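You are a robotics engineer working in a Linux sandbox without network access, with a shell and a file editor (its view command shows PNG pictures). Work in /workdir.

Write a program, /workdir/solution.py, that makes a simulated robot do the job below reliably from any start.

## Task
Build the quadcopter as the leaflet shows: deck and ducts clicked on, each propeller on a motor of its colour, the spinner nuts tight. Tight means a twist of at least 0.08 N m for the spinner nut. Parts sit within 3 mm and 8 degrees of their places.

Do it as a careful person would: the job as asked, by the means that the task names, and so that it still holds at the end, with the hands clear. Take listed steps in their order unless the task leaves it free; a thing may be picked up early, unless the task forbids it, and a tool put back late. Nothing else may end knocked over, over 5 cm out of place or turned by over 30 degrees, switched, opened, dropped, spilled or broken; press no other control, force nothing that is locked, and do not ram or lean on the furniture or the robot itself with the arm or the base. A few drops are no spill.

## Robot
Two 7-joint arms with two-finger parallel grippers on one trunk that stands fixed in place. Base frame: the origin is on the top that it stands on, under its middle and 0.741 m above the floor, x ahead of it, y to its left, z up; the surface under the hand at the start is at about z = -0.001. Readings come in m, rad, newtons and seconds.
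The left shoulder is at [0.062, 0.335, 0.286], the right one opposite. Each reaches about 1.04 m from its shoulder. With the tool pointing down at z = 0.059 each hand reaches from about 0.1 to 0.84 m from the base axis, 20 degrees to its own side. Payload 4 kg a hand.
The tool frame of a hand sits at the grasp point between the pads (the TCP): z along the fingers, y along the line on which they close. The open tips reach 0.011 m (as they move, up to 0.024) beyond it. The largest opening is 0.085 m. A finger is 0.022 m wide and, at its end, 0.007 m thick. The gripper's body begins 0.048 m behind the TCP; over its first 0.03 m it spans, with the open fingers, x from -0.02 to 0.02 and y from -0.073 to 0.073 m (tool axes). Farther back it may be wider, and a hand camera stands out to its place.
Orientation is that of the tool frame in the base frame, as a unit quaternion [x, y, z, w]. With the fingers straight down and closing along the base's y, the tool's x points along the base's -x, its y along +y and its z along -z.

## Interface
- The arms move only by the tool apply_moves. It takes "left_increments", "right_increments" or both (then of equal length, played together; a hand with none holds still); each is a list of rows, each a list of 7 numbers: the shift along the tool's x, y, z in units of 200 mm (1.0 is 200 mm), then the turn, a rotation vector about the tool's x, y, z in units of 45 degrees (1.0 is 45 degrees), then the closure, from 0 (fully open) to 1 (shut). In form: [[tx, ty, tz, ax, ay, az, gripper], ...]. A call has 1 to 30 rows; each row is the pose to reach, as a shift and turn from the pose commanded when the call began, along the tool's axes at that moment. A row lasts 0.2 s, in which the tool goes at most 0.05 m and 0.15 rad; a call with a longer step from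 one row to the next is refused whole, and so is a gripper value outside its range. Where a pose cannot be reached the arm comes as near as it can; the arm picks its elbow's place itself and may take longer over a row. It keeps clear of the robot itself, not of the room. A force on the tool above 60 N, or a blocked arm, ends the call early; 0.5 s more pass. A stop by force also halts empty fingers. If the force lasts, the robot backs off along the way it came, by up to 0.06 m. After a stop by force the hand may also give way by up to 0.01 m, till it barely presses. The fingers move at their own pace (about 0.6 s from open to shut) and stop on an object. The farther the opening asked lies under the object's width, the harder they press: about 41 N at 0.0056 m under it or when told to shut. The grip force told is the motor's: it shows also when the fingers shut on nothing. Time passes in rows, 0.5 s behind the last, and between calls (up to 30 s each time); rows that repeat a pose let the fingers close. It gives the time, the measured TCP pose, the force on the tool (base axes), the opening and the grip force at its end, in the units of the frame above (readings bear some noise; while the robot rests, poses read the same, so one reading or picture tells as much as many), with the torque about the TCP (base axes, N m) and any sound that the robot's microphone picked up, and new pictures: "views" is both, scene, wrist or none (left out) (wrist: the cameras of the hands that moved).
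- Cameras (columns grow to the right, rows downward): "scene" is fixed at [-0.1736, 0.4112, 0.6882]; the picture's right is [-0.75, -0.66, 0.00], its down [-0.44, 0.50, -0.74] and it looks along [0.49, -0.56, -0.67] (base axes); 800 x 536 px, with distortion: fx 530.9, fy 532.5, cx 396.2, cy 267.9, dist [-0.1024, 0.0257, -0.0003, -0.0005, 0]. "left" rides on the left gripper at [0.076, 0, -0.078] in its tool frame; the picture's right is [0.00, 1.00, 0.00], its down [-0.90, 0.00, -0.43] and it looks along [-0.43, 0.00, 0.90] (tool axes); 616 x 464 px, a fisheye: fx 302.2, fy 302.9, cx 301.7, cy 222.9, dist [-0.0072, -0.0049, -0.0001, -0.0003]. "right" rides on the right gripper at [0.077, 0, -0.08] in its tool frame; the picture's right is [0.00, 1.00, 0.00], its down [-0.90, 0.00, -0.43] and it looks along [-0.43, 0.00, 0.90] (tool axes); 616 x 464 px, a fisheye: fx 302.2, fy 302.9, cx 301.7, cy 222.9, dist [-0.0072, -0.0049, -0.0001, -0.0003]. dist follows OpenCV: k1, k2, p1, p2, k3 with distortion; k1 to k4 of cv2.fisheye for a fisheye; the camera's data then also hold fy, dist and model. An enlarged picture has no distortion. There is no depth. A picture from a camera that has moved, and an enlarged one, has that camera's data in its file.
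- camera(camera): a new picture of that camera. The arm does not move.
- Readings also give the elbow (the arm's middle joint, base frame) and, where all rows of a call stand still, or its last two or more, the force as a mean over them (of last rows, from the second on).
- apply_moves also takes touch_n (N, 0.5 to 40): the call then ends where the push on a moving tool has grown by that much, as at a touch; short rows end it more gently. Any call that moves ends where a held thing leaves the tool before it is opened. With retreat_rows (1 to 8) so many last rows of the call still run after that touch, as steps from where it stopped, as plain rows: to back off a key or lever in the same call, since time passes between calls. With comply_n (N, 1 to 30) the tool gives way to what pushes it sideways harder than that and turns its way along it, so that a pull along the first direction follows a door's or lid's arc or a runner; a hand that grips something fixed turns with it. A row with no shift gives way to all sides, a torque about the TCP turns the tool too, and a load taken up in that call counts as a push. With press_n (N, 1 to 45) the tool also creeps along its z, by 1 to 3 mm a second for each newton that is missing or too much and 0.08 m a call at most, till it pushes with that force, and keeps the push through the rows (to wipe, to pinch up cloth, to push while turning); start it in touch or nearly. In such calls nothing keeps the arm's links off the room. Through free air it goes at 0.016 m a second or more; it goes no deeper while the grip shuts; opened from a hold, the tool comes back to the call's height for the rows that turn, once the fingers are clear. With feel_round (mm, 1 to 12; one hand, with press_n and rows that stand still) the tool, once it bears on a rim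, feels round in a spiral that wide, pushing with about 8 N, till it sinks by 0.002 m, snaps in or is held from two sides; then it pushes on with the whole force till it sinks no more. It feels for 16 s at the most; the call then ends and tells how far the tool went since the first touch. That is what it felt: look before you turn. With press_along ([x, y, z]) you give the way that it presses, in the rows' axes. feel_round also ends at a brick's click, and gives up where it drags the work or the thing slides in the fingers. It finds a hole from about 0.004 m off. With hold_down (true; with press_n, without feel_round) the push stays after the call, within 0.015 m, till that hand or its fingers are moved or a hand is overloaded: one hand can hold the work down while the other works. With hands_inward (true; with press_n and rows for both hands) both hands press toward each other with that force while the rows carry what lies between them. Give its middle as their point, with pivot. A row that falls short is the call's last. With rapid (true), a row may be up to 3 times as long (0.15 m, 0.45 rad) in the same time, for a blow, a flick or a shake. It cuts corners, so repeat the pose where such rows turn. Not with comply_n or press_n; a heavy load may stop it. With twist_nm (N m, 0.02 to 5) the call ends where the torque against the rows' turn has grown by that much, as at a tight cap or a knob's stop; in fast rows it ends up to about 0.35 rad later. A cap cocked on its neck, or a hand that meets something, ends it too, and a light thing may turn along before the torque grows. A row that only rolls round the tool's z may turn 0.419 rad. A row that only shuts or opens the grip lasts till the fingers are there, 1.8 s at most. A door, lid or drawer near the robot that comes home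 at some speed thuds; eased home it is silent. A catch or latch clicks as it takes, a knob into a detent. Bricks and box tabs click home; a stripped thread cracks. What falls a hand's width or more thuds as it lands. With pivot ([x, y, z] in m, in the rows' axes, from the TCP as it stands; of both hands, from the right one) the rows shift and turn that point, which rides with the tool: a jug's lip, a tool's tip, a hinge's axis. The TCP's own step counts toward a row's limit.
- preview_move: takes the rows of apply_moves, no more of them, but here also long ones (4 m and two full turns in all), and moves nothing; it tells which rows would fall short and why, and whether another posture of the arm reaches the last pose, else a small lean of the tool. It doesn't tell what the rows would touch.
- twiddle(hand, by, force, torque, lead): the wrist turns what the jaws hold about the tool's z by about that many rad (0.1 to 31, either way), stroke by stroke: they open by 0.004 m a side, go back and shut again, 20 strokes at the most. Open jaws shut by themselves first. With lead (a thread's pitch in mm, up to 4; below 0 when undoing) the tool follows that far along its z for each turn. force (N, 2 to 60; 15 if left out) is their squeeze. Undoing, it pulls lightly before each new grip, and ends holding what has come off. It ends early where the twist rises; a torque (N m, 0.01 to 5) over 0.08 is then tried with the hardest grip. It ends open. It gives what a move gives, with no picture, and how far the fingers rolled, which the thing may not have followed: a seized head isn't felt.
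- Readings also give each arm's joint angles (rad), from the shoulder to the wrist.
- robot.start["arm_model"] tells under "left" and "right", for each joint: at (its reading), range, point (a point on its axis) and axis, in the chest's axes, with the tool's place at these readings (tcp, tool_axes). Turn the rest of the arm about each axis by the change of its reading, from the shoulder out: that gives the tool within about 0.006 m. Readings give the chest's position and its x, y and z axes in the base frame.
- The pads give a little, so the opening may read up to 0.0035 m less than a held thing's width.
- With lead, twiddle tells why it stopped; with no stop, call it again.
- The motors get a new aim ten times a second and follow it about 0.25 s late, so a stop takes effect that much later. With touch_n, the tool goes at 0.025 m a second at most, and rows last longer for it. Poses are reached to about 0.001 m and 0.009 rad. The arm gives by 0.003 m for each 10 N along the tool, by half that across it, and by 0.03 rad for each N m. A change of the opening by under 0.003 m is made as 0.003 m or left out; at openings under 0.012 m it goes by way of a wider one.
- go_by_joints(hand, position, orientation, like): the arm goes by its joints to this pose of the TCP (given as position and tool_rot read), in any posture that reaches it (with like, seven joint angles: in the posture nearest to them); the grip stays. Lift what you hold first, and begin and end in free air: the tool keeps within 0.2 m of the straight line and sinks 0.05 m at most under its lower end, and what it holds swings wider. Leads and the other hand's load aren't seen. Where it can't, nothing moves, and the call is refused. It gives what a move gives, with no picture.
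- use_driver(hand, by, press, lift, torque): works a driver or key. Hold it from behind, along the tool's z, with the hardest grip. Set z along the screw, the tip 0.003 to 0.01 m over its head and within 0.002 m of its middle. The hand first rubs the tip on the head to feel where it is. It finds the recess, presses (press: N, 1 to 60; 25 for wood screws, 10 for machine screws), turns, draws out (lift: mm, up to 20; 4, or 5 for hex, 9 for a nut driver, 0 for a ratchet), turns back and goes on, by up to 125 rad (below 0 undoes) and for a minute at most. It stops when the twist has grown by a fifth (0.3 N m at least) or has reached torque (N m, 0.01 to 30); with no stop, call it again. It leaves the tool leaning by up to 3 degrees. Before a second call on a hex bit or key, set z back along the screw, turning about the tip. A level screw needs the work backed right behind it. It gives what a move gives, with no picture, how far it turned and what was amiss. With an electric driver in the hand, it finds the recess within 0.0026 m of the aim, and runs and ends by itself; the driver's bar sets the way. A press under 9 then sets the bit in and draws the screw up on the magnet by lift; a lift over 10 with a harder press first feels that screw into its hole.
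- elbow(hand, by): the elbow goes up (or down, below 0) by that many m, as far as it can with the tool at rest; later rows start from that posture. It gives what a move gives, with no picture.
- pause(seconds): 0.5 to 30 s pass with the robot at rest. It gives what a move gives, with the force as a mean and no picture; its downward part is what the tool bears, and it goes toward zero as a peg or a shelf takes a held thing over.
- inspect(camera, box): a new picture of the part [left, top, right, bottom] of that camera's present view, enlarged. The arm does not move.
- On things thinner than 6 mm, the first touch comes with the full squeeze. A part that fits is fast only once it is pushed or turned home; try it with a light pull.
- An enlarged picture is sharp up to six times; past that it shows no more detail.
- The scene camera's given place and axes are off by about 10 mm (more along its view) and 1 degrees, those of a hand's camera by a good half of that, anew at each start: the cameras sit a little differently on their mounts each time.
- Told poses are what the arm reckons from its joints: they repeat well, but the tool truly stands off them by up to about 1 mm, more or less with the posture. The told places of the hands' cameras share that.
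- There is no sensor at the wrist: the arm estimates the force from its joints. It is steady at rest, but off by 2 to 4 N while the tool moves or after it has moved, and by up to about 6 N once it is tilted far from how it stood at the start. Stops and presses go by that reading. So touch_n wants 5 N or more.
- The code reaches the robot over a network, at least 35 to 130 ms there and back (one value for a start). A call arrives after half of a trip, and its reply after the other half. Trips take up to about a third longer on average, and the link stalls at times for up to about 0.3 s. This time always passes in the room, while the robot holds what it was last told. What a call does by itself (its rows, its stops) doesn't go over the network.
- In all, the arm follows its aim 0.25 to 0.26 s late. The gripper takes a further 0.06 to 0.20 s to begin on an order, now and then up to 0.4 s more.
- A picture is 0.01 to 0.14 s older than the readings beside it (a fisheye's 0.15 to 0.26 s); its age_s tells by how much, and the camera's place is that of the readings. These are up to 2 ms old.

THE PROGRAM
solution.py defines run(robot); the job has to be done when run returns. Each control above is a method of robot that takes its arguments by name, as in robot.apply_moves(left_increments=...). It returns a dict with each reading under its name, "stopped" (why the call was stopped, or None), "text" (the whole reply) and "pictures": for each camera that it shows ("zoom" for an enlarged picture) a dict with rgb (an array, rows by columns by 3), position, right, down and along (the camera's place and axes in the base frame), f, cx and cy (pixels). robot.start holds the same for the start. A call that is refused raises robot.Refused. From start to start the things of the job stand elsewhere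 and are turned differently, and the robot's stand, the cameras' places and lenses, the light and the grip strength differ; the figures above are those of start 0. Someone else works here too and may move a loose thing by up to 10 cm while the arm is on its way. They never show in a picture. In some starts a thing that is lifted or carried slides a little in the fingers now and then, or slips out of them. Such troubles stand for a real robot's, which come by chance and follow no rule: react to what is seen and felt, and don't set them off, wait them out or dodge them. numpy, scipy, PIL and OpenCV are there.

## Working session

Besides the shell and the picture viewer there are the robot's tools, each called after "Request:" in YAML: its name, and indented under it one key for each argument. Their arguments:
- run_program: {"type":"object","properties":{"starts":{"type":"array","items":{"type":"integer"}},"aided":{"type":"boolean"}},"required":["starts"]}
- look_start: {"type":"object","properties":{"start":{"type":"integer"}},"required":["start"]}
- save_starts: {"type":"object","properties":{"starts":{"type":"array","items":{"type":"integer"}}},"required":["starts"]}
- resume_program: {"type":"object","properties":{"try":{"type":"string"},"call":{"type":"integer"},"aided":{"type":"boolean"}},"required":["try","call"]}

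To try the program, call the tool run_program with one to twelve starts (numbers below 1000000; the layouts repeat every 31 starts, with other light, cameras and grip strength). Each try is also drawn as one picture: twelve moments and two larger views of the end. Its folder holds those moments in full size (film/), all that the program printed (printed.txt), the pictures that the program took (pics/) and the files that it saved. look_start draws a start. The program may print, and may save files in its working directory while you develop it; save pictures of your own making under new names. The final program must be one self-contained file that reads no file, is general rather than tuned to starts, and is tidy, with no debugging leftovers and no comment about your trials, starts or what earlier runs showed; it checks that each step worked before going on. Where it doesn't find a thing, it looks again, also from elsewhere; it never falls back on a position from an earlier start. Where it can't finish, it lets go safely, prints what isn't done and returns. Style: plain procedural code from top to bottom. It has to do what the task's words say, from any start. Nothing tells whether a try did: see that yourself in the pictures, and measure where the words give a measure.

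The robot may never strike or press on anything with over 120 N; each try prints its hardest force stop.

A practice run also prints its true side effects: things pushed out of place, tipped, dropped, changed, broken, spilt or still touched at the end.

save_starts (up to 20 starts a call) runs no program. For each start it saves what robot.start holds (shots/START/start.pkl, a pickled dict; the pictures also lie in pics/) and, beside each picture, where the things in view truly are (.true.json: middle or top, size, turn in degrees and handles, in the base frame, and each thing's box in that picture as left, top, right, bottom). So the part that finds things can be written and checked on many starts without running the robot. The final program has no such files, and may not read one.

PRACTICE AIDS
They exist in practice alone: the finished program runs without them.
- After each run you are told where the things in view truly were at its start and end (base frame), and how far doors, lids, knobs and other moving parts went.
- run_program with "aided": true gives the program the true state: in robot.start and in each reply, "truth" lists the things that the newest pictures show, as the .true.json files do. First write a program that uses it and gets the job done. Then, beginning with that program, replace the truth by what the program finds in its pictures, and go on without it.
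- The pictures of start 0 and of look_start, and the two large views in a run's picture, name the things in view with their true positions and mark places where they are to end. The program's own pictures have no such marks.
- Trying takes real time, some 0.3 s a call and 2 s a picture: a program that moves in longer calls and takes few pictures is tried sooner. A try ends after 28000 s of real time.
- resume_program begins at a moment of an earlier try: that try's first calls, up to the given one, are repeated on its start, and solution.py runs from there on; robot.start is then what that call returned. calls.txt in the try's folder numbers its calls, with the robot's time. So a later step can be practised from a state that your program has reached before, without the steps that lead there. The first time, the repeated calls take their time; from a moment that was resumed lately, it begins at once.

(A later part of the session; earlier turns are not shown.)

```bash
cd /workdir && cat src/f_measure.py src/h_plan.py
```

```text
# ---------------------------------------------------------------- measuring

def gripper_model(opening):
    """What the gripper hides from its camera."""
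    model, half, tip = new_model(), opening / 2, tip_reach(opening)
    for side in (-1, 1):
        add_solid(model, shift(0, side * (half + 3.5)), 23.4, 8.2, 0, tip - 40, tip + 0.7)
        add_solid(model, shift(0, side * (half + 9)), 20, 12, 0, tip - 40, tip - 1)
        add_solid(model, shift(0, side * (half + 36)), 30, 72, 0, -80, tip - 33)
    add_solid(model, HERE, 60, 90, 0, -200, -52)
    return finished(model)


def camera_at(hand, tool):
    """The hand's camera as it would stand with the tool at a pose."""
    arm = world["arms"][hand]
    return {**arm["lens"], "pose": tool @ arm["mount"] @ arm["error"], "bodies": [(gripper_model(opening_of(hand)), tool)]}


def balance(hand, picture):
    """Learns how far a camera's colours are off, from the picture that shows most of the wooden top before the robot."""
    arm, camera = world["arms"][hand], camera_at(hand, tool_pose(hand))
    cells = CELLS[(np.abs(CELLS - [275, 0, 0]) < [175, 260, 1]).all(2)]
    cells = cells[in_picture(camera, project(camera, cells), 20) & ~hidden(cells, camera["pose"][:3, 3], camera["bodies"])]
    if len(cells) > arm["wood"]:
        arm.update(wood=len(cells), cast=np.median(sample(chroma(picture["rgb"]), project(camera, cells)[None])[0], 0) - WOOD)


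def new_view(hand, box=None):
    """A picture from the hand's camera, or of a box in its view. Pictures come late, so the hand must not have stirred."""
    arm, robot, tool = world["arms"][hand], world["robot"], tool_pose(hand)
    for _ in range(4):
        reply = note(robot.camera(camera=hand) if box is None else robot.inspect(camera=hand, box=box))
        picture = reply["pictures"][hand if box is None else "zoom"]
        told = told_pose(picture)
        before, tool = tool, told @ inverse(arm["mount"])
        if gap(before, tool)[0] < 0.8:
            break
        note(robot.pause(seconds=0.5))
    if arm["load"]:
        move_thing(arm["load"][0], tool @ arm["load"][1])
    return {**picture, "hand": hand, "told": told, "tool": tool, "pose": told @ arm["error"], "cast": arm["cast"],
            "bodies": [(gripper_model(opening_of(hand)), tool)]}


def close_up(hand, points, margin):
    """An enlarged picture of some points in the room and a margin round them."""
    camera = camera_at(hand, tool_pose(hand))
    rows, columns = camera["rgb"].shape[:2]
    pixels = project(camera, np.atleast_2d(points))
    margin *= camera["f"] / np.linalg.norm(np.atleast_2d(points) - camera["pose"][:3, 3], axis=1).min()
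    half = int(np.clip(np.ptp(pixels, axis=0).max() / 2 + margin, 45, 190))
    u, v = (int(value) for value in np.clip((pixels.min(0) + pixels.max(0)) / 2, half, [columns - half, 0.86 * rows - half]))
    return new_view(hand, [u - half, v - half, u + half, v + half])


def portrait(hand, model, pose, margin):
    """An enlarged picture of what the hand's camera should see of a part."""
    points = contours(model, pose, camera_at(hand, tool_pose(hand)))[0]
    return close_up(hand, points if len(points) else pose[:3, 3], margin)


def things_of(name, *states):
    return [thing for thing in world["things"] if name in (None, thing["kind"]) and (not states or thing["state"] in states)]


def move_thing(thing, pose):
    """Notes a new pose; what sits on the frame goes with it."""
    thing["pose"] = pose
    for part in world["things"]:
        if thing["kind"] == "frame" and part["state"] == "seated":
            part["pose"] = pose @ part["on_frame"]


def model_of(name):
    """The model to look for; that of the frame includes the parts that sit on it."""
    model = KINDS[name]["model"]
    for thing in world["things"]:
        if name == "frame" and thing["state"] == "seated":
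            part, at = KINDS[thing["kind"]]["model"], thing["on_frame"]
            model = {**model, "solids": model["solids"] + [(solid[0] @ inverse(at), *solid[1:]) for solid in part["solids"]]}
            for key, ways in (("edges", (3, 6)), ("limbs", (3,)), ("patches", (3,))):
                rows = part[key].copy()
                rows[:, :3] = apply(at, rows[:, :3])
                for k in ways:
                    rows[:, k:k + 3] = rows[:, k:k + 3] @ at[:3, :3].T
                model[key] = np.vstack([model[key], rows])
    return model


def neighbours(thing, place):
    """The other parts that may hide some of a thing at a place."""
    reach = KINDS[thing["kind"]]["radius"] + 70
    return [(KINDS[other["kind"]]["model"], other["pose"]) for other in world["things"]
            if other is not thing and other["state"] != "lost" and (thing["kind"], other["state"]) != ("frame", "seated")
            and np.linalg.norm(middle_of(other) - place) < reach + KINDS[other["kind"]]["radius"]]


def turned(name, pose, rotvec):
    """The pose turned about the part's middle."""
    middle = apply(pose, KINDS[name]["height"] / 2 * Z)
    return shift(*middle) @ turn(rotvec) @ shift(*-middle) @ pose


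def at_rest(name, pose, table):
    """The nearest pose in which the part lies flat on the table or its holder; None if it lies askew."""
    for rest in KINDS[name]["rests"]:
        flat = turn(Z * yaw_of(pose @ inverse(rest))) @ rest
        flat[:3, 3] = *pose[:2, 3], table + rest[2, 3]
        distance, angle = gap(flat, pose)
        if distance < 5 and angle < 7 * DEG:
            return flat
    return None


def has_fallen(name, spot):
    """Whether a part of this kind has slipped from a hand, or been tipped over, near enough to have come to a spot."""
    return any(fallen == name and np.linalg.norm((place - spot)[:2]) < (2000 if name == "nut" else 250) for fallen, place in world["falls"])


def agrees(found, least=0.52):
    return found["edges"] > least and found["edges"] + found["colours"] / 3 > 0.74


def loosened(name, found, view, others):
    """The fit as it is, or a clearly better one close by in which the part lies on or against something."""
    model, dice, best = KINDS[name]["model"], world["dice"], found
    for _ in range(25 if 0.35 < found["score"] < 0.85 else 0):
        ray = unit(best["pose"][:3, 3] - view["pose"][:3, 3])
        start = shift(*dice.normal(0, 7) * ray + dice.normal(0, 1, 3)) @ turned(name, best["pose"], dice.normal(0, 0.12, 3))
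        trial = fit(model, start, view, (8, 8, 8, 12, 12, 8), others=others, reaches=(3, 2, 1.5, 0.9, 0.55, 0.35))
        sunk = apply(trial["pose"], model["edges"][:, :3])[:, 2].min() < world["arms"][view["hand"]]["table"] - 2.5
        if trial["score"] > max(best["score"], found["score"] + 0.08, 0.7) and not sunk:
            best = trial
    return best


def sight(hand, thing, reach):
    """Measures a resting part anew, up to reach from where it was; False if it is not there."""
    name = thing["kind"]
    model = model_of(name)
    view, others = portrait(hand, model, thing["pose"], reach + 3), neighbours(thing, middle_of(thing))
    flat = at_rest(name, thing["pose"], world["arms"][hand]["table"])
    pose, spread = (thing["pose"], (4, 4, 2, 6, 6, 8)) if flat is None else (flat, (4, 4, 0.3, 0.1, 0.1, 8))
    step = 1.5 / KINDS[name]["radius"]
    guesses = [turned(name, pose, Z * k * step) for k in range(-5, 6)]
    found = fit(model, pose, view, spread, others=others)
    if found["edges"] < 0.65 or gap(found["pose"], pose)[0] > 1.2:
        starts = search(model, guesses, view, reach, 1.2, others=others)
        found = best_fit(model, starts + [pose], view, spread, others=others)
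    if has_fallen(name, middle_of(thing)):
        found = loosened(name, found, view, others)
    if agrees(found):
        move_thing(thing, found["pose"])
    return agrees(found)


def sight_load(hand):
    """Measures how a part sits in the hand; False if it is not there."""
    arm = world["arms"][hand]
    thing, held = arm["load"]
    name = thing["kind"]
    model = model_of(name)
    view = portrait(hand, model, tool_pose(hand) @ held, 8)
    tool, pose, others = view["tool"], thing["pose"], neighbours(thing, middle_of(thing))
    found = fit(model, pose, view, (1.5, 0.5, 0.3, 1, 2, 4), axes=tool, others=others)
    if found["edges"] < 0.68 or gap(found["pose"], pose)[0] > 1.2:
        most = {"orange": 20, "green": 20, "duct": 44}.get(name, 0)
        for pitches, margin in (([0], 0.0), ([-20, -15, -10, -5, 5, 10, 15, 20], 0.05)):
            guesses = [turned(name, shift(*z * tool[:3, 2]) @ pose @ turn(Z * roll * DEG), pitch * DEG * tool[:3, 1])
                       for pitch in pitches for z in (-2, 0, 2, 4, 6) for roll in range(-most, most + 1, 4)]
            starts = search(model, guesses, view, 6, 1.0, axes=(tool[:3, 0], tool[:3, 1] / 4), others=others)
            slid = best_fit(model, starts + [pose], view, (2, 0.5, 1.5, 1, 5, 4), axes=tool, others=others)
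            found = slid if slid["score"] > found["score"] + margin else found
    if agrees(found):
        arm["load"] = thing, inverse(tool) @ found["pose"]
        move_thing(thing, found["pose"])
    return agrees(found)


def solve_mount(hand, sightings, pose):
    """The error of the camera's mount and the flat pose of a part that reconcile several sightings of it."""
    def error_of(values):
        return shift(*values[:3]) @ turn(values[3:6] / 200)

    def pose_of(values):
        return shift(*values[6:9]) @ turn(Z * values[9] / 200)

    def misfit(values):
        rows = [values[:6] / [5, 5, 5, 2, 2, 2]]
        for view, found in sightings:
            seen = view["told"] @ error_of(values) @ inverse(view["pose"]) @ found["pose"]
            doubt = 4 * np.linalg.inv(found["certainty"] + 1e-6 * np.eye(6)) + np.diag([0.15] * 3 + [0.002] * 3) ** 2
            difference = np.r_[seen[:3, 3] - values[6:9], rotvec_of(seen @ inverse(pose_of(values)))]
            rows.append(np.linalg.solve(np.linalg.cholesky(doubt), difference))
        return np.hstack(rows)

    solution = least_squares(misfit, np.r_[np.zeros(6), pose[:3, 3], 200 * yaw_of(pose)], loss="soft_l1", f_scale=2)
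    return error_of(solution.x), pose_of(solution.x), np.abs(solution.fun).max()


def calibrate(hand, thing):
    """Learns how the hand's camera sits on its mount, and the table's height, by looking at one part from all sides."""
    arm, name, sightings, mounts = world["arms"][hand], thing["kind"], [], []
    middle, model = middle_of(thing), model_of(name)
    bearing = np.arctan2(*(middle - shoulder_of(hand))[1::-1])
    stands = [shift(*middle) @ pointing(bearing + yaw * DEG, tilt * DEG) @ shift(-aside, 0, -height) for yaw, tilt, aside, height in
              ((0, 0, 30, 190), (115, 0, 0, 75), (0, 0, 0, 75), (-115, 0, 0, 75), (-90, -18, 0, 85), (-90, 25, 0, 85),
               (0, 25, 0, 85), (0, -18, 0, 85))]
    stands = [stand for stand in stands if clear_posture(hand, [stand], 85, berth=10) is not None][:6]
    if len(stands) < 5 or not park(other_hand(hand)):
        return False
    pose, error = thing["pose"], arm["error"]
    for stand in stands:
        if travel(hand, stand):
            view = close_up(hand, middle_of(thing, pose), KINDS[name]["radius"] + 24)
            view["pose"] = view["told"] @ error
            guesses = [shift(0, 0, z) @ turned(name, pose, Z * a * DEG) for a in (-3, 3) for z in (-9, 0, 9)]
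            starts = search(model, guesses, view, 28, 2, keep=1)
            found = best_fit(model, starts, view, (8, 8, 8, 2, 2, 8), reaches=(3, 1.5, 0.9, 0.55, 0.35))
            if not agrees(found):
                thing["state"] = "lost"
                return False
            sightings.append((view, found))
            mounts.append(inverse(tool_pose(hand)) @ view["told"])
            error, pose, worst = solve_mount(hand, sightings, pose)
    if len(sightings) < 5 or worst > 8:
        return False
    mount = shift(*np.mean(mounts, 0)[:3, 3]) @ turn(np.mean([rotvec_of(mount) for mount in mounts], 0))
    arm.update(error=error, mount=mount, table=pose[2, 3], calibrated=True)
    world["table"] = np.mean([arm["table"] for arm in world["arms"].values() if arm["calibrated"]])
    return True


# ---------------------------------------------------------------- choosing a grasp

def tips_on(grip, approach, floors):
    """Where the finger tips go, in the part's axes, so that the pads cover most of the faces; and how much they cover.

    A floor is a direction and the level along it that both corners of the tips have to stay above.
    """
    across, upward, edge = np.cross(grip["axis"], grip["up"]), grip["up"], np.cross(grip["axis"], approach)
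    ticks, shares = np.arange(-16, 16.1, 0.4), np.linspace(-0.8, 0.8, 5)
    tips = (grip["centre"] + ticks[:, None, None] * across + ticks[:, None] * upward).reshape(-1, 3)
    for up, level in floors:
        tips = tips[tips @ up - 11 * abs(edge @ up) >= level - 0.05]
    if not len(tips):
        return None, 0.0
    spots = grip["centre"] + (shares[:, None, None] * grip["span"][0] * across + shares[:, None] * grip["span"][1] * upward).reshape(-1, 3)
    depth, aside = (tips[:, None] - spots) @ approach, np.abs((tips[:, None] - spots) @ edge)
    cover = np.clip(np.minimum(depth, 11 - aside) / 2 + 0.25, 0, 1).mean(1)
    best = np.argmax(cover - 0.01 * np.abs((tips - grip["centre"]) @ edge) + 0.002 * np.minimum(depth.min(1), 3))
    return tips[best], cover[best]


def holds(thing, source, target, seating):
    """The ways to hold a part that is to go from one pose to another, as the tool's poses in the part's axes."""
    name, room, shyness = thing["kind"], world["room"], 1 + min(len(thing["failures"]), 4)
    facts, found = KINDS[name], []
    walls = (room["axes"][:, 1], room["right"] + shyness), (-room["axes"][:, 0], shyness - room["back"])
    depths = [world["table"] + 1.2] + [middle_of(thing)[2] - 2] * has_fallen(name, middle_of(thing))
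    for grip, angle, lowest in itertools.product(facts["grips"], range(-180, 180, 10), depths):
        approach = turn(grip["axis"] * angle * DEG)[:3, :3] @ -grip["up"]
        leans = [angle_between(approach, -pose[2, :3]) / DEG for pose in (source, target)]
        even = abs(source[2, :3] @ grip["axis"]) < 0.6 and abs(target[2, :3] @ grip["axis"]) < 0.2
        if not even or leans[0] > 72 or leans[1] > (facts["slant"] if seating else 70) + 2:
            continue
        if grip["slack"] and (seating or min(source[2, 2], target[2, 2]) < 0.99):
            continue
        if approach[2] > 0.01 if grip["ledge"] else grip["floor"] is None and (seating or approach[2] < 0):
            continue
        floors = [(way @ source[:3, :3], level - way @ source[:3, 3] + abs(way @ source[:3, :3] @ grip["axis"]) * (grip["width"] / 2 + 11))
                  for way, level in ((Z, lowest), *walls)]
        if not seating:
            floors.append((target[2, :3], world["table"] + (1.2 if leans[1] < 5 else -4.5) - target[2, 3]))
        if seating or grip["ledge"]:
            floors.append((Z, grip["floor"]))
        if name == "frame" and things_of("battery", "seated"):
            floors.append((Z, 7 + leans[0]))
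        tips, cover = tips_on(grip, approach, floors)
        for side in (-1, 1) if cover > 0.3 else ():
            tool = shift(*tips - tip_reach(grip["width"]) * approach)
            tool[:3, :3] = np.array([np.cross(side * grip["axis"], approach), side * grip["axis"], approach]).T
            under = sum(max(0.0, -pose[2, :3] @ tool[:3, 0] - 0.55) for pose in (source, target))
            cost = sum(leans) / 20 + 6 * (1 - cover) + 10 * under + 0.12 * (grip["width"] - facts["grips"][0]["width"])
            centres, radii = balls_on_tool([source @ tool, target @ tool], grip["width"])
            if (centres[..., 2] - radii)[:, radii > 8].min() > world["table"] + 1:
                found.append({"tool": tool, "width": grip["width"], "slack": grip["slack"], "cost": cost + 3 * grip["slack"] ** 0.3})
    return sorted(found, key=lambda hold: hold["cost"])


def stations(grasp):
    """The poses that a hand passes at a grasp: just short of it, drawn back from it, and lifted."""
    return [shift(0, 0, 2) @ grasp, grasp @ shift(0, 0, -45), shift(0, 0, 22) @ grasp]


def strain(hand, thing, pose, hold, opening):
    """How awkward it is to have the open hand round a part at a pose, and to come there; None if it cannot be done."""
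    poses = stations(pose @ hold["tool"])
    joints = clear_posture(hand, poses, opening, ignore=[thing])
    if joints is None or hand_room(hand, [poses[0] @ shift(0, 0, -back) for back in range(3, 40, 3)], opening, ignore=[thing]).min() < 0:
        return None
    return np.abs(joints) @ [0, 0, 2, 0, 0.5, 0, 0.3] + 1.5 * max(0.0, abs(joints[3] - 1.6) - 0.6) + 5 * max(0.0, 0.4 - abs(joints[5]))


def ways_to_pick(thing, target, seating):
    """Every hand and hold with which a part can be picked up so as to end turned like the target, the best first."""
    source = at_rest(thing["kind"], thing["pose"], world["table"])
    source, ways = thing["pose"] if source is None else source, []
    for hold, hand in itertools.product(holds(thing, source, target, seating), HANDS):
        for play in (16, 8) if world["arms"][hand]["calibrated"] and not (hold["slack"] and len(ways) > 9) else ():
            opening = min(85, hold["width"] + hold["slack"] + play)
            cost = strain(hand, thing, source, hold, opening)
            if cost is not None:
                failures = sum(tried == hand and gap(tool, hold["tool"])[1] < 0.1 for tried, tool in thing["failures"])
                cost += hold["cost"] + 0.5 * world["arms"][hand]["parked"] + 4 / play + failures
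                ways.append({**hold, "hand": hand, "opening": opening, "cost": cost})
                break
    return sorted(ways, key=lambda way: way["cost"])


def plan_seating(thing, seat):
    """The best way to take a part straight to its seat on the frame, or None."""
    frame, count, plans = things_of("frame")[0], KINDS[thing["kind"]]["symmetry"], []
    for way in ways_to_pick(thing, frame["pose"] @ seat, True):
        if plans and way["cost"] > min(plan["cost"] for plan in plans):
            break
        for k in range(count):
            target = seat @ turn(Z * 2 * PI * k / count)
            cost = strain(way["hand"], thing, frame["pose"] @ target, way, way["width"] + 8)
            if cost is not None:
                outward = (target @ way["tool"])[:2, 0] @ seat[:2, 3] / 100
                plans.append({**way, "target": target, "cost": way["cost"] + cost + 0.7 + outward})
    return min(plans, key=lambda plan: plan["cost"], default=None)


def fixed_distance(points):
    """The distance to everything that stays where it is."""
    return np.min([room_distance(points)] + [distance_to(model, pose, points) for model, pose in world["fixtures"]], axis=0)


def reaches_of(points):
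    return np.array([np.linalg.norm((points - shoulder_of(hand))[:, :2], axis=1) for hand in HANDS])


def ease_of(points):
    """For each hand, how far the points lie within the ring where it works with ease."""
    idle = np.array([[not world["arms"][hand]["calibrated"]] for hand in HANDS])
    return np.minimum(reaches_of(points) - 278, 700 - reaches_of(points)) - 1000 * idle


def motors_at(pose):
    return apply(pose, [(x, y, 0) for x, y, _ in MOTORS])


def in_the_way(name, pose, finger_room=24):
    """The loose parts that lie where such a part is to go; a nut also needs room for the fingers."""
    found = []
    for thing in things_of(None, "loose"):
        points = apply(thing["pose"], KINDS[thing["kind"]]["model"]["edges"][::3, :3]) * [1, 1, 0] + (pose[2, 3] + 10) * Z
        room = np.linalg.norm((points - pose[:3, 3])[:, :2], axis=1).min() - KINDS[name]["radius"]
        if name == "frame" and room < 60:
            room = distance_to(model_of(name), pose, points + 2 * Z).min() - 8
        if thing["kind"] != "frame" and room < (finger_room if thing["kind"] == "nut" and name in ("frame", "duct") else 3):
            found.append(thing)
    return found


def building_sites(away):
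    """Poses of the frame in which a hand can work and turn over every seat; first those about so far from where it is."""
    here = things_of("frame")[0]["pose"]
    poses = [here] + [shift(x, y, world["table"]) @ turn(Z * (yaw_of(here) + k * PI / 8))
                      for x in range(220, 520, 20) for y in range(-700, 200, 20) for k in range(-4, 4)]
    seats = np.vstack([np.vstack([motors_at(pose), pose[:3, 3]]) for pose in poses])
    spare = np.min([ease_of(seats).max(0), reaches_of(seats).min(0) - 180, fixed_distance(seats + 8 * Z) - 44,
                    fixed_distance(seats + 138 * Z) - 112], axis=0).reshape(-1, 5).min(1)
    least = min(6, spare.max() - 10)
    if not away and spare[0] > least - (14 if things_of(None, "seated") else 6):
        return [here]
    poses = sorted((pose for pose, room in zip(poses, spare) if room > least), key=lambda pose: abs(gap(pose, here)[0] - away))[:400]
    return sorted(poses, key=lambda pose: len(in_the_way("frame", pose)) + abs(gap(pose, here)[0] - away) / 150 + gap(pose, here)[1])


def free_spots(thing, hands):
    """Bare places on the table, in reach of the hands, with room for a part and the fingers; the handiest first."""
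    spots = np.array([(x, y, world["table"]) for x in range(100, 660, 15) for y in range(-760, 420, 15)], float)
    room = np.minimum(fixed_distance(spots + 8 * Z), spots @ world["room"]["axes"][:, 0] - world["room"]["front"] - 60)
    for other in things_of(None, "loose", "lost"):
        if other is not thing and other["pose"] is not None:
            room = np.minimum(room, distance_to(KINDS[other["kind"]]["model"], other["pose"], spots + 10 * Z))
    for place, radius in [(motor, 68) for motor in motors_at(world["site"])] + world["taken"]:
        room = np.minimum(room, np.linalg.norm(spots - place, axis=1) - radius)
    room -= KINDS[thing["kind"]]["radius"]
    ease = ease_of(spots) - 5
    merit = np.minimum(room, 45) + 0.2 * np.clip(ease, -40, 100).sum(0) + 0.2 * np.minimum(fixed_distance(spots + 110 * Z), 130)
    chosen = []
    for k in np.argsort(0.04 * np.linalg.norm(spots - middle_of(thing), axis=1) - merit):
        reached = any(ease[HANDS.index(hand), k] > 0 for hand in hands)
        if room[k] > 10 and reached and all(np.linalg.norm(spots[k] - spot) > 55 for spot in chosen):
            chosen.append(spots[k])
    return chosen[:16]


def plan_setting(thing, ways, targets):
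    """The ways to set a part down on the table at any of the targets, the best first."""
    costs = [(way, target, strain(way["hand"], thing, shift(0, 0, 2.5) @ target, way, min(85, way["width"] + way["slack"] + 12)))
             for way in ways for target in targets]
    plans = [{**way, "target": target, "cost": way["cost"] + cost} for way, target, cost in costs if cost is not None]
    return sorted(plans, key=lambda plan: plan["cost"])


def plan_shift(thing, rest, suits, ways=None):
    """A way to set a part down at a bare place, lying as rest says, in a pose for which suits is true; or None."""
    ways = ways or ways_to_pick(thing, shift(0, 0, world["table"]) @ rest, False)
    for some in filter(None, (ways[:4], ways[4:14])):
        for spot in free_spots(thing, {way["hand"] for way in some}):
            targets = [shift(*spot) @ turn(Z * (yaw_of(thing["pose"] @ inverse(rest)) + k * PI / 6)) @ rest for k in range(12)]
            for plan in plan_setting(thing, some, [target for target in targets if max(gap(target, thing["pose"]) / np.array([20, 0.3])) > 1])[:4]:
                before, thing["pose"] = thing["pose"], plan["target"]
                good, thing["pose"] = suits(thing), before
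                if good:
                    return plan
    return None


def next_rests(thing):
    """The ways to set a part down that bring it nearer to upright; a flat one on its back is leant so that it falls over."""
    facts, level = KINDS[thing["kind"]], thing["pose"][2, 2]
    if facts["height"] > 0.8 * facts["radius"]:
        halfway = [rest for rest in facts["rests"] if abs(rest[2, 2]) < 0.1]
    else:
        halfway = [shift(0, 0, z) @ lying(facts, turn(way * lean * DEG)) for lean in (51, 61) for z in (12, 24) for way in (X, -X, Y, -Y)]
    return [HERE] * bool(level > -0.6) + halfway * bool(level < -0.5)


def can_stand_up(thing):
    return any(ways_to_pick(thing, shift(0, 0, world["table"]) @ rest, False) for rest in next_rests(thing))


def plan_handier(thing, suits):
    """A way to stand a part upright where suits is true, or else to lay it down where it can be stood up."""
    alike = [rest for rest in KINDS[thing["kind"]]["rests"] if rest[2, 2] < 0.9 and rest[2, :3] @ thing["pose"][2, :3] > 0.6]
    plans = (plan_shift(thing, rest, suits if rest is HERE else can_stand_up) for rest in next_rests(thing) + alike * (thing["moves"] < 6))
    return next(filter(None, plans), None)
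```

```bash
cd /workdir && cat src/i_work.py src/j_main.py
```

```text
# ---------------------------------------------------------------- handling

def holding(hand):
    """Whether the fingers still stand on the part that they took."""
    arm = world["arms"][hand]
    return 86.5 - 85.5 * arm["closure"] < opening_of(hand) < arm["width"] + 2.2 and reading(hand, "grasp_force") > 8


def let_go(hand, state, play=10.0, back=45.0):
    """Opens the fingers and draws them back; state is what has become of the part."""
    arm = world["arms"][hand]
    thing, held = arm["load"]
    move_thing(thing, tool_pose(hand) @ held)
    thing["state"], arm["load"] = state, None
    if (state == "lost" or thing["pose"][2, 2] < 0.8 and thing["kind"] != "nut") and thing["kind"] != "frame":
        world["falls"].append((thing["kind"], middle_of(thing)))
    set_opening(hand, min(85.5, arm["width"] + play))
    if back:
        glide(hand, tool_pose(hand) @ shift(0, 0, -back), step=6)


def grasp_at(hand, thing, hold):
    """The tool's pose for a hold. Close by the arm's base it is turned a little aside; the fingers then turn the part along."""
    grasps = [turned(thing["kind"], thing["pose"], Z * a * DEG) @ hold for a in (0, -7, 7, -14, 14)]
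    cramped = np.linalg.norm((grasps[0][:3, 3] - shoulder_of(hand))[:2]) < 150
    return next((grasp for grasp in grasps if cramped and not meets_body(hand, grasp @ shift(0, 0, 2))), grasps[0])


def take_hold(thing, plan):
    """Grips a part as planned; False if it has moved or the fingers do not get round it."""
    hand, hold, planned = plan["hand"], plan["tool"], thing["pose"]
    arm = world["arms"][hand]
    thing["failures"].append((hand, hold))
    if not park(other_hand(hand)):
        return False
    set_opening(hand, plan["opening"])
    if not travel(hand, planned @ hold @ shift(0, 0, -45), *stations(planned @ hold)):
        return False
    for reach in (12, 3):
        if not still_there(hand, thing, reach):
            return False
        grasp = grasp_at(hand, thing, hold)
        if not (can_glide(hand, stations(grasp)[0], [thing]) and arrive(hand, grasp @ shift(0, 0, -22))):
            return False
    touched = glide(hand, grasp, step=2.0, touch_n=7)["stopped"]
    if gap(tool_pose(hand), grasp)[0] > (2 if touched else 4):
        glide(hand, grasp @ shift(0, 0, -45), step=6)
        return False
    set_opening(hand, KINDS[thing["kind"]]["grips"][0]["width"] - 12)
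    thing.update(state="held", source=thing["pose"])
    arm.update(load=(thing, shift(*(inverse(tool_pose(hand)) @ grasp)[:3, 3] * [1, 0, 1]) @ inverse(hold)), aslant=plan["slack"] > 0,
               width=plan["width"] + np.clip(opening_of(hand) + 1 - plan["width"], 0, plan["slack"]))
    if not holding(hand):
        let_go(hand, "loose", plan["opening"] - plan["width"])
        return False
    return True


def lift(hand):
    """Takes the gripped part up; False if it did not come along."""
    thing, grasp = world["arms"][hand]["load"][0], world["arms"][hand]["aim"]
    glide(hand, shift(0, 0, 45 if can_glide(hand, shift(0, 0, 45) @ grasp, [thing]) else 22) @ grasp, step=4)
    if not holding(hand):
        let_go(hand, "lost", back=0)
        return False
    thing["failures"].clear()
    return True


def set_down(hand, target):
    """Sets the held part down on the table; False if it cannot get there or the place is taken."""
    arm = world["arms"][hand]
    thing, target = arm["load"][0], shift(0, 0, arm["table"] - world["table"]) @ target
    tool = target @ inverse(arm["load"][1])
    world["taken"].append((target[:3, 3], 30))
    if not travel(hand, shift(0, 0, 36) @ tool, *stations(tool)) or not holding(hand):
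        return False
    if not arm["aslant"]:
        sight_load(hand)
    tool = target @ inverse(arm["load"][1])
    corners = apply(tool, [(x, 0, tip_reach(arm["width"])) for x in (-11, 11)])
    tool = shift(0, 0, max(0.3, arm["table"] + 0.7 - corners[:, 2].min())) @ tool
    if not can_glide(hand, shift(0, 0, 6) @ tool, [thing]):
        return False
    glide(hand, shift(0, 0, 32) @ tool, step=6)
    if not glide(hand, shift(0, 0, 6) @ tool, step=4, touch_n=8)["stopped"]:
        glide(hand, tool, step=1.2, touch_n=7)
    if gap(tool_pose(hand), tool)[0] > 5 or not holding(hand):
        glide(hand, shift(0, 0, 45) @ tool, step=6)
        return False
    world["taken"].pop()
    let_go(hand, "loose", 14)
    move_thing(thing, target)
    return still_there(hand, thing, 8)


def slide_leaflet():
    """Pushes the leaflet a little way from the wall with the shut fingers, to make room for a hand beside it."""
    hand, axes = "right", world["room"]["axes"]
    depth, side = (CELLS[world["room"]["leaflets"] == 0] @ axes)[:, :2].T
    edge = np.sort(side)[10]
    corner = shift(*axes @ [np.sort(depth[side < edge + 40])[5], edge, world["table"]]) @ turn(Z * yaw_of(axes))
    for tilt, yaw in itertools.product((60, 40), (0, -20, 20)):
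        start, end = (corner @ shift(70, aside, 136) @ pointing(yaw * DEG, tilt * DEG) @ shift(0, 0, -7) for aside in (-24, SLIDE - 13.5))
        poses = [start @ shift(0, 0, -40), start, end @ shift(0, 0, -40)]
        if clear_posture(hand, poses, 0) is not None and park(other_hand(hand)):
            set_opening(hand, 0)
            if travel(hand, *poses, end) and arrive(hand, start, 4):
                glide(hand, end, step=2, touch_n=8)
                world["slot"] = edge + SLIDE - gap(tool_pose(hand), end)[0] - 2
                glide(hand, shift(*-8 * axes[:, 1]) @ tool_pose(hand))
                glide(hand, tool_pose(hand) @ shift(0, 0, -40), step=8)
                take_stock(hand)
                return True
    return False


def height_over(hand, seat):
    """How far the held part is above its seat."""
    return (inverse(things_of("frame")[0]["pose"] @ seat) @ tool_pose(hand) @ world["arms"][hand]["load"][1])[2, 3]


def sight_frame(hand, reach):
    frame = things_of("frame")[0]
    if frame["state"] != "lost" and not sight(hand, frame, reach):
        frame["state"] = "lost"
    return frame["state"] != "lost"


def keep_to_frame(hand):
    """Measures the frame; if it has been moved, finds it and takes the hand back to where it stood over it."""
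    frame, opening = things_of("frame")[0], opening_of(hand)
    stand = inverse(frame["pose"]) @ tool_pose(hand)
    for _ in range(3):
        if gap(frame["pose"] @ stand, tool_pose(hand))[0] < 4 and sight_frame(hand, 8):
            return True
        look_round(frame)
        if frame["state"] != "lost" and park(other_hand(hand)):
            set_opening(hand, opening)
            travel(hand, frame["pose"] @ stand)
    return False


def insert(hand, seat):
    """Brings the held part over its seat, lines it up by sight and lowers it; False if it does not go in."""
    arm, frame = world["arms"][hand], things_of("frame")[0]
    lead, hover = KINDS[arm["load"][0]["kind"]]["lead"], max(45, OVERHEAD - seat[2, 3])

    def aim(height):
        return frame["pose"] @ shift(0, 0, height) @ seat @ inverse(arm["load"][1])

    def line_up(reach):
        return (holding(hand) and sight_load(hand) and sight_frame(hand, reach)
                and can_glide(hand, aim(6)) and arrive(hand, aim(lead + 2 + reach / 3)))

    if frame["state"] == "lost" or not travel(hand, aim(hover), *stations(aim(0))):
        return False
    top, world["snapped"] = tool_pose(hand)[2, 3], False
    if line_up(10) and line_up(3):
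        send(hand, [aim(height) for height in np.arange(lead + 2, -1.1, -1.0)], touch_n=12)
        for force in (12, 20, 0):
            if not (sight_frame(hand, 3) or world["snapped"]):
                break
            sight_load(hand)
            if world["snapped"] or height_over(hand, seat) < 2.4:
                return True
            if force and holding(hand):
                send(hand, [arm["aim"]] * 2, press_n=force, feel_round=force / 6, press_along=(-arm["aim"][2, :3]).tolist())
    glide(hand, shift(0, 0, top - tool_pose(hand)[2, 3]) @ tool_pose(hand), step=4)
    return False


def press_home(name, seat):
    """Presses with the finger tips on a part that lies on its seat, harder and harder, till it snaps in.

    Returns the hand that stands over the seat afterwards, if any.
    """
    frame, (opening, level, forces) = things_of("frame")[0], KINDS[name]["press"]
    stands = [(hand, seat @ shift(0, 0, level + tip_reach(opening) + 6) @ pointing(k * PI / 2)) for hand in HANDS for k in range(4)]
    stands.sort(key=lambda entry: gap(frame["pose"] @ entry[1], tool_pose(entry[0]))[1] + 4 * world["arms"][entry[0]]["parked"])
    for hand, stand in stands:
        poses = [shift(0, 0, z) @ frame["pose"] @ stand for z in (40, 3)]
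        if world["arms"][hand]["calibrated"] and clear_posture(hand, poses, opening) is not None and park(other_hand(hand)):
            set_opening(hand, opening)
            if not (travel(hand, *poses) and keep_to_frame(hand) and arrive(hand, frame["pose"] @ stand)):
                return None
            glide(hand, frame["pose"] @ shift(0, 0, -8.5) @ stand, step=1.5, touch_n=7)
            for force in forces:
                if not world["snapped"]:
                    send(hand, [world["arms"][hand]["aim"]] * 6, press_n=force)
            for height in (6, 20, 45):
                glide(hand, frame["pose"] @ shift(0, 0, height) @ stand, step=8)
            return hand
    return None


def tighten(hand):
    """Screws the nut between the fingers down till the twist has risen to half as much again as is asked."""
    arm, reply = world["arms"][hand], {"stopped": None}
    for _ in range(5):
        if not reply["stopped"]:
            reply = note(world["robot"].twiddle(hand=hand, by=14, lead=1.0, torque=0.12))
    arm["closure"] = 1 - (arm["width"] + 10) / 85.5
    track_aim(hand)
    return "torque asked" in (reply["stopped"] or "")



# ---------------------------------------------------------------- building

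def put_away(hand):
    """Frees a hand: what it holds goes back on the table, and what has slipped out is noted as lost."""
    arm = world["arms"][hand]
    for _ in range(2):
        if arm["load"] and holding(hand):
            thing, held = arm["load"]
            glide(hand, shift(0, 0, 25) @ tool_pose(hand), step=6)
            rest = min(KINDS[thing["kind"]]["rests"], key=lambda rest: angle_between(rest[2, :3], thing["source"][2, :3]) + rest[2, 3] / 99)
            way = {"hand": hand, "tool": inverse(held), "width": arm["width"], "slack": 0.0, "cost": 0.0}
            plan = None if thing["kind"] == "frame" else plan_shift(thing, rest, bool, [way])
            set_down(hand, plan["target"] if plan else thing["source"])
    if arm["load"] and holding(hand):
        glide(hand, shift(0, 0, arm["table"] - middle_of(arm["load"][0])[2]) @ tool_pose(hand), step=4, touch_n=6)
    if arm["load"]:
        let_go(hand, "lost", back=45 * holding(hand))


def relocate(thing, plan):
    """Takes a part to another place on the table."""
    if plan is None:
        return False
    done = take_hold(thing, plan) and lift(plan["hand"]) and set_down(plan["hand"], plan["target"])
    put_away(plan["hand"])
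    thing["moves"] += done
    return done


def clear_away(thing):
    return relocate(thing, plan_handier(thing, can_stand_up))


def settle_frame(away=0):
    """Sees to it that the frame stands where all its seats can be worked on; False while that is not yet so."""
    frame = things_of("frame")[0]
    world["site"] = frame["pose"]
    sites = building_sites(away)
    if sites[0] is frame["pose"]:
        return True
    ways = ways_to_pick(frame, frame["pose"], False)[:6]
    for site in sites[:40]:
        blockers = in_the_way("frame", site)
        plans = plan_setting(frame, ways, [site])
        if ways and (blockers or plans):
            world["site"] = site
            clear_away(blockers[0]) if blockers else relocate(frame, plans[0])
            return False
    return True


def distance_over(thing, place):
    """A part's distance from a pose with which it is lined up; None if it is not."""
    distance, angle = gap(thing["pose"], place)
    if KINDS[thing["kind"]]["symmetry"] > 4:
        angle = angle_between(thing["pose"][:3, 2], Z)
    return distance if np.linalg.norm((thing["pose"] - place)[:2, 3]) < 2.5 and angle < 6 * DEG else None


def check_seat(hand, thing, seat):
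    """Measures a part that has been let go on the frame: its distance from its seat, or None if it is not over it."""
    frame, model = things_of("frame")[0], KINDS[thing["kind"]]["model"]
    if not keep_to_frame(hand):
        return None
    thing["pose"] = place = frame["pose"] @ seat
    spread = (0.3, 0.3, 2, 0.3, 0.3, 5) if thing["kind"] == "nut" else (1, 1, 1 if KINDS[thing["kind"]]["press"] else 0.1, 2, 2, 5)
    starts = [shift(0, 0, z) @ place for z in np.arange(0, 2 * KINDS[thing["kind"]]["proud"] + 0.1, 3)]
    found = best_fit(model, starts, portrait(hand, model, place, 8), spread, others=neighbours(thing, place[:3, 3]),
                     reaches=(2, 1.5, 0.9, 0.55, 0.35))
    if agrees(found):
        thing["pose"] = found["pose"]
    elif not sight(hand, thing, 10):
        thing["state"] = "lost"
        return None
    return distance_over(thing, place)


def make_fast(hand, thing, seat):
    """Lets go of a part in its seat, presses it home or screws it down where that is asked, and checks it."""
    name, frame = thing["kind"], things_of("frame")[0]
    fast = tighten(hand) if name == "nut" else world["snapped"] or not KINDS[name]["press"]
    grasp = inverse(frame["pose"]) @ tool_pose(hand)
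    let_go(hand, "loose")
    for _ in range(4):
        distance = check_seat(hand, thing, seat)
        if distance is None or fast and distance < 2.2:
            return distance is not None
        if name == "nut":
            fast = arrive(hand, frame["pose"] @ grasp, 3) and tighten(hand)
            grasp = inverse(frame["pose"]) @ tool_pose(hand)
            glide(hand, shift(0, 0, 45) @ tool_pose(hand), step=6)
        elif KINDS[name]["press"]:
            hand, fast = press_home(name, seat), world["snapped"] or KINDS[name]["press"][2] is not CLICK
            if hand is None:
                break
    return False


def seat_under(thing, seat):
    """The seat, turned as the part is, if the part already lies in it and only has to be made fast; else None."""
    facts, frame = KINDS[thing["kind"]], things_of("frame")[0]
    for k in range(facts["symmetry"]):
        target = seat @ turn(Z * 2 * PI * k / facts["symmetry"])
        distance = distance_over(thing, frame["pose"] @ target)
        if distance is not None and distance < 2 * facts["proud"] + 2:
            return target
    return None


def mount(thing, plan):
    """Picks a part up, sets it into its seat and makes it fast."""
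    hand, frame = plan["hand"], things_of("frame")[0]
    if not take_hold(thing, plan):
        return False
    seat, world["snapped"] = seat_under(thing, plan["target"]), thing["snapped"]
    for _ in range(3 if seat is None and lift(hand) else 0):
        if holding(hand) and insert(hand, shift(0, 0, KINDS[thing["kind"]]["proud"]) @ plan["target"]):
            seat = plan["target"]
            break
        if holding(hand):
            look_round(frame)
    if seat is not None and make_fast(hand, thing, seat):
        thing.update(state="seated", on_frame=seat, pose=frame["pose"] @ seat)
    thing["snapped"] = world["snapped"]
    put_away(hand)
    return thing["state"] == "seated"


def make_room(parts):
    """Clears the way to parts that no hand or camera can get at.

    First the finger tips may go right up to the leaflet's foot, then the leaflet is slid aside, then the neighbours are moved.
    """
    if not world["leeway"] and any(on_map(world["room"]["leaflets"], place_of(thing)[None])[0] < 40 for thing in parts):
        world["leeway"] = 15
        return True
    depths = [middle_of(thing) @ world["room"]["axes"][:, 0] for thing in parts]
    if world["slot"] is None and max(depths, default=0) > world["room"]["back"] - LEAFLET - 20 and slide_leaflet():
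        return True
    world["taken"] += [(place_of(thing), 130) for thing in parts]
    near = [(distance_to(model_of(other["kind"]), other["pose"], place_of(thing)[None])[0] + 70 * (other["kind"] == "frame"), other)
            for thing in parts for other in things_of(None, "loose") if other is not thing and other["moves"] < 4]
    return any(distance < 125 and (not settle_frame(220) if other["kind"] == "frame" else clear_away(other))
               for distance, other in sorted(near, key=lambda entry: entry[0]))


def advance(jobs):
    """Does the next thing that brings one of a step's jobs on; a job that is done leaves the list."""
    if things_of(None, "lost"):
        find_lost()
    frame = things_of("frame")[0]
    if frame["state"] == "lost" or not settle_frame():
        return
    jobs.sort(key=lambda job: (1, 0, 2)[min(2, len(in_the_way(job[0], frame["pose"] @ job[1])))])
    name, seat = jobs[0]
    jobs.append(jobs.pop(0))
    blockers = in_the_way(name, frame["pose"] @ seat)
    parts = [thing for thing in blockers if thing["kind"] == name][:1] or things_of(name, "loose")
    for thing in blockers:
        if not any(thing is part for part in parts):
            plan = plan_handier(thing, can_stand_up)
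            if plan or any(thing is other for other in in_the_way(name, frame["pose"] @ seat, 3)):
                relocate(thing, plan) if plan else make_room([thing])
                return
    plans = [(thing, plan_seating(thing, seat)) for thing in parts]
    plans = sorted((entry for entry in plans if entry[1]), key=lambda entry: entry[1]["cost"])
    if plans:
        if mount(*plans[0]):
            jobs.pop()
            world["taken"].clear()
        return
    for thing in sorted(parts, key=lambda thing: len(thing["failures"]) - can_stand_up(thing)):
        plan = plan_handier(thing, lambda moved: plan_seating(moved, seat))
        if plan:
            if relocate(thing, plan):
                jobs.insert(0, jobs.pop())
            elif len(thing["failures"]) % 3 == 2 and thing["state"] == "loose":
                make_room([thing])
            return
    if not make_room(parts + [thing for thing in things_of(name, "lost") if thing["pose"] is not None and has_fallen(name, place_of(thing))]):
        for thing in parts:
            thing["state"] = "lost"


def build(steps):
    """Works through the leaflet's steps; what is done is struck from them."""
    survey()
    for jobs in steps if any(arm["calibrated"] for arm in world["arms"].values()) else ():
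        for _ in range(12 + 8 * len(jobs)):
            if jobs:
                advance(jobs)
        if jobs:
            break


def run(robot):
    set_up(robot)
    steps = [list(step) for step in STEPS]
    try:
        build(steps)
    except robot.Refused as refusal:
        print(f"The robot refused a call: {refusal}")
    for hand in sorted(HANDS, key=lambda hand: world["arms"][hand]["parked"]):
        put_away(hand)
        park(hand)
    missing = [KINDS[name]["title"] for jobs in steps for name, _ in jobs]
    print("Not fitted: " + ", ".join(missing) + "." if missing else "The quadcopter is built.")
```

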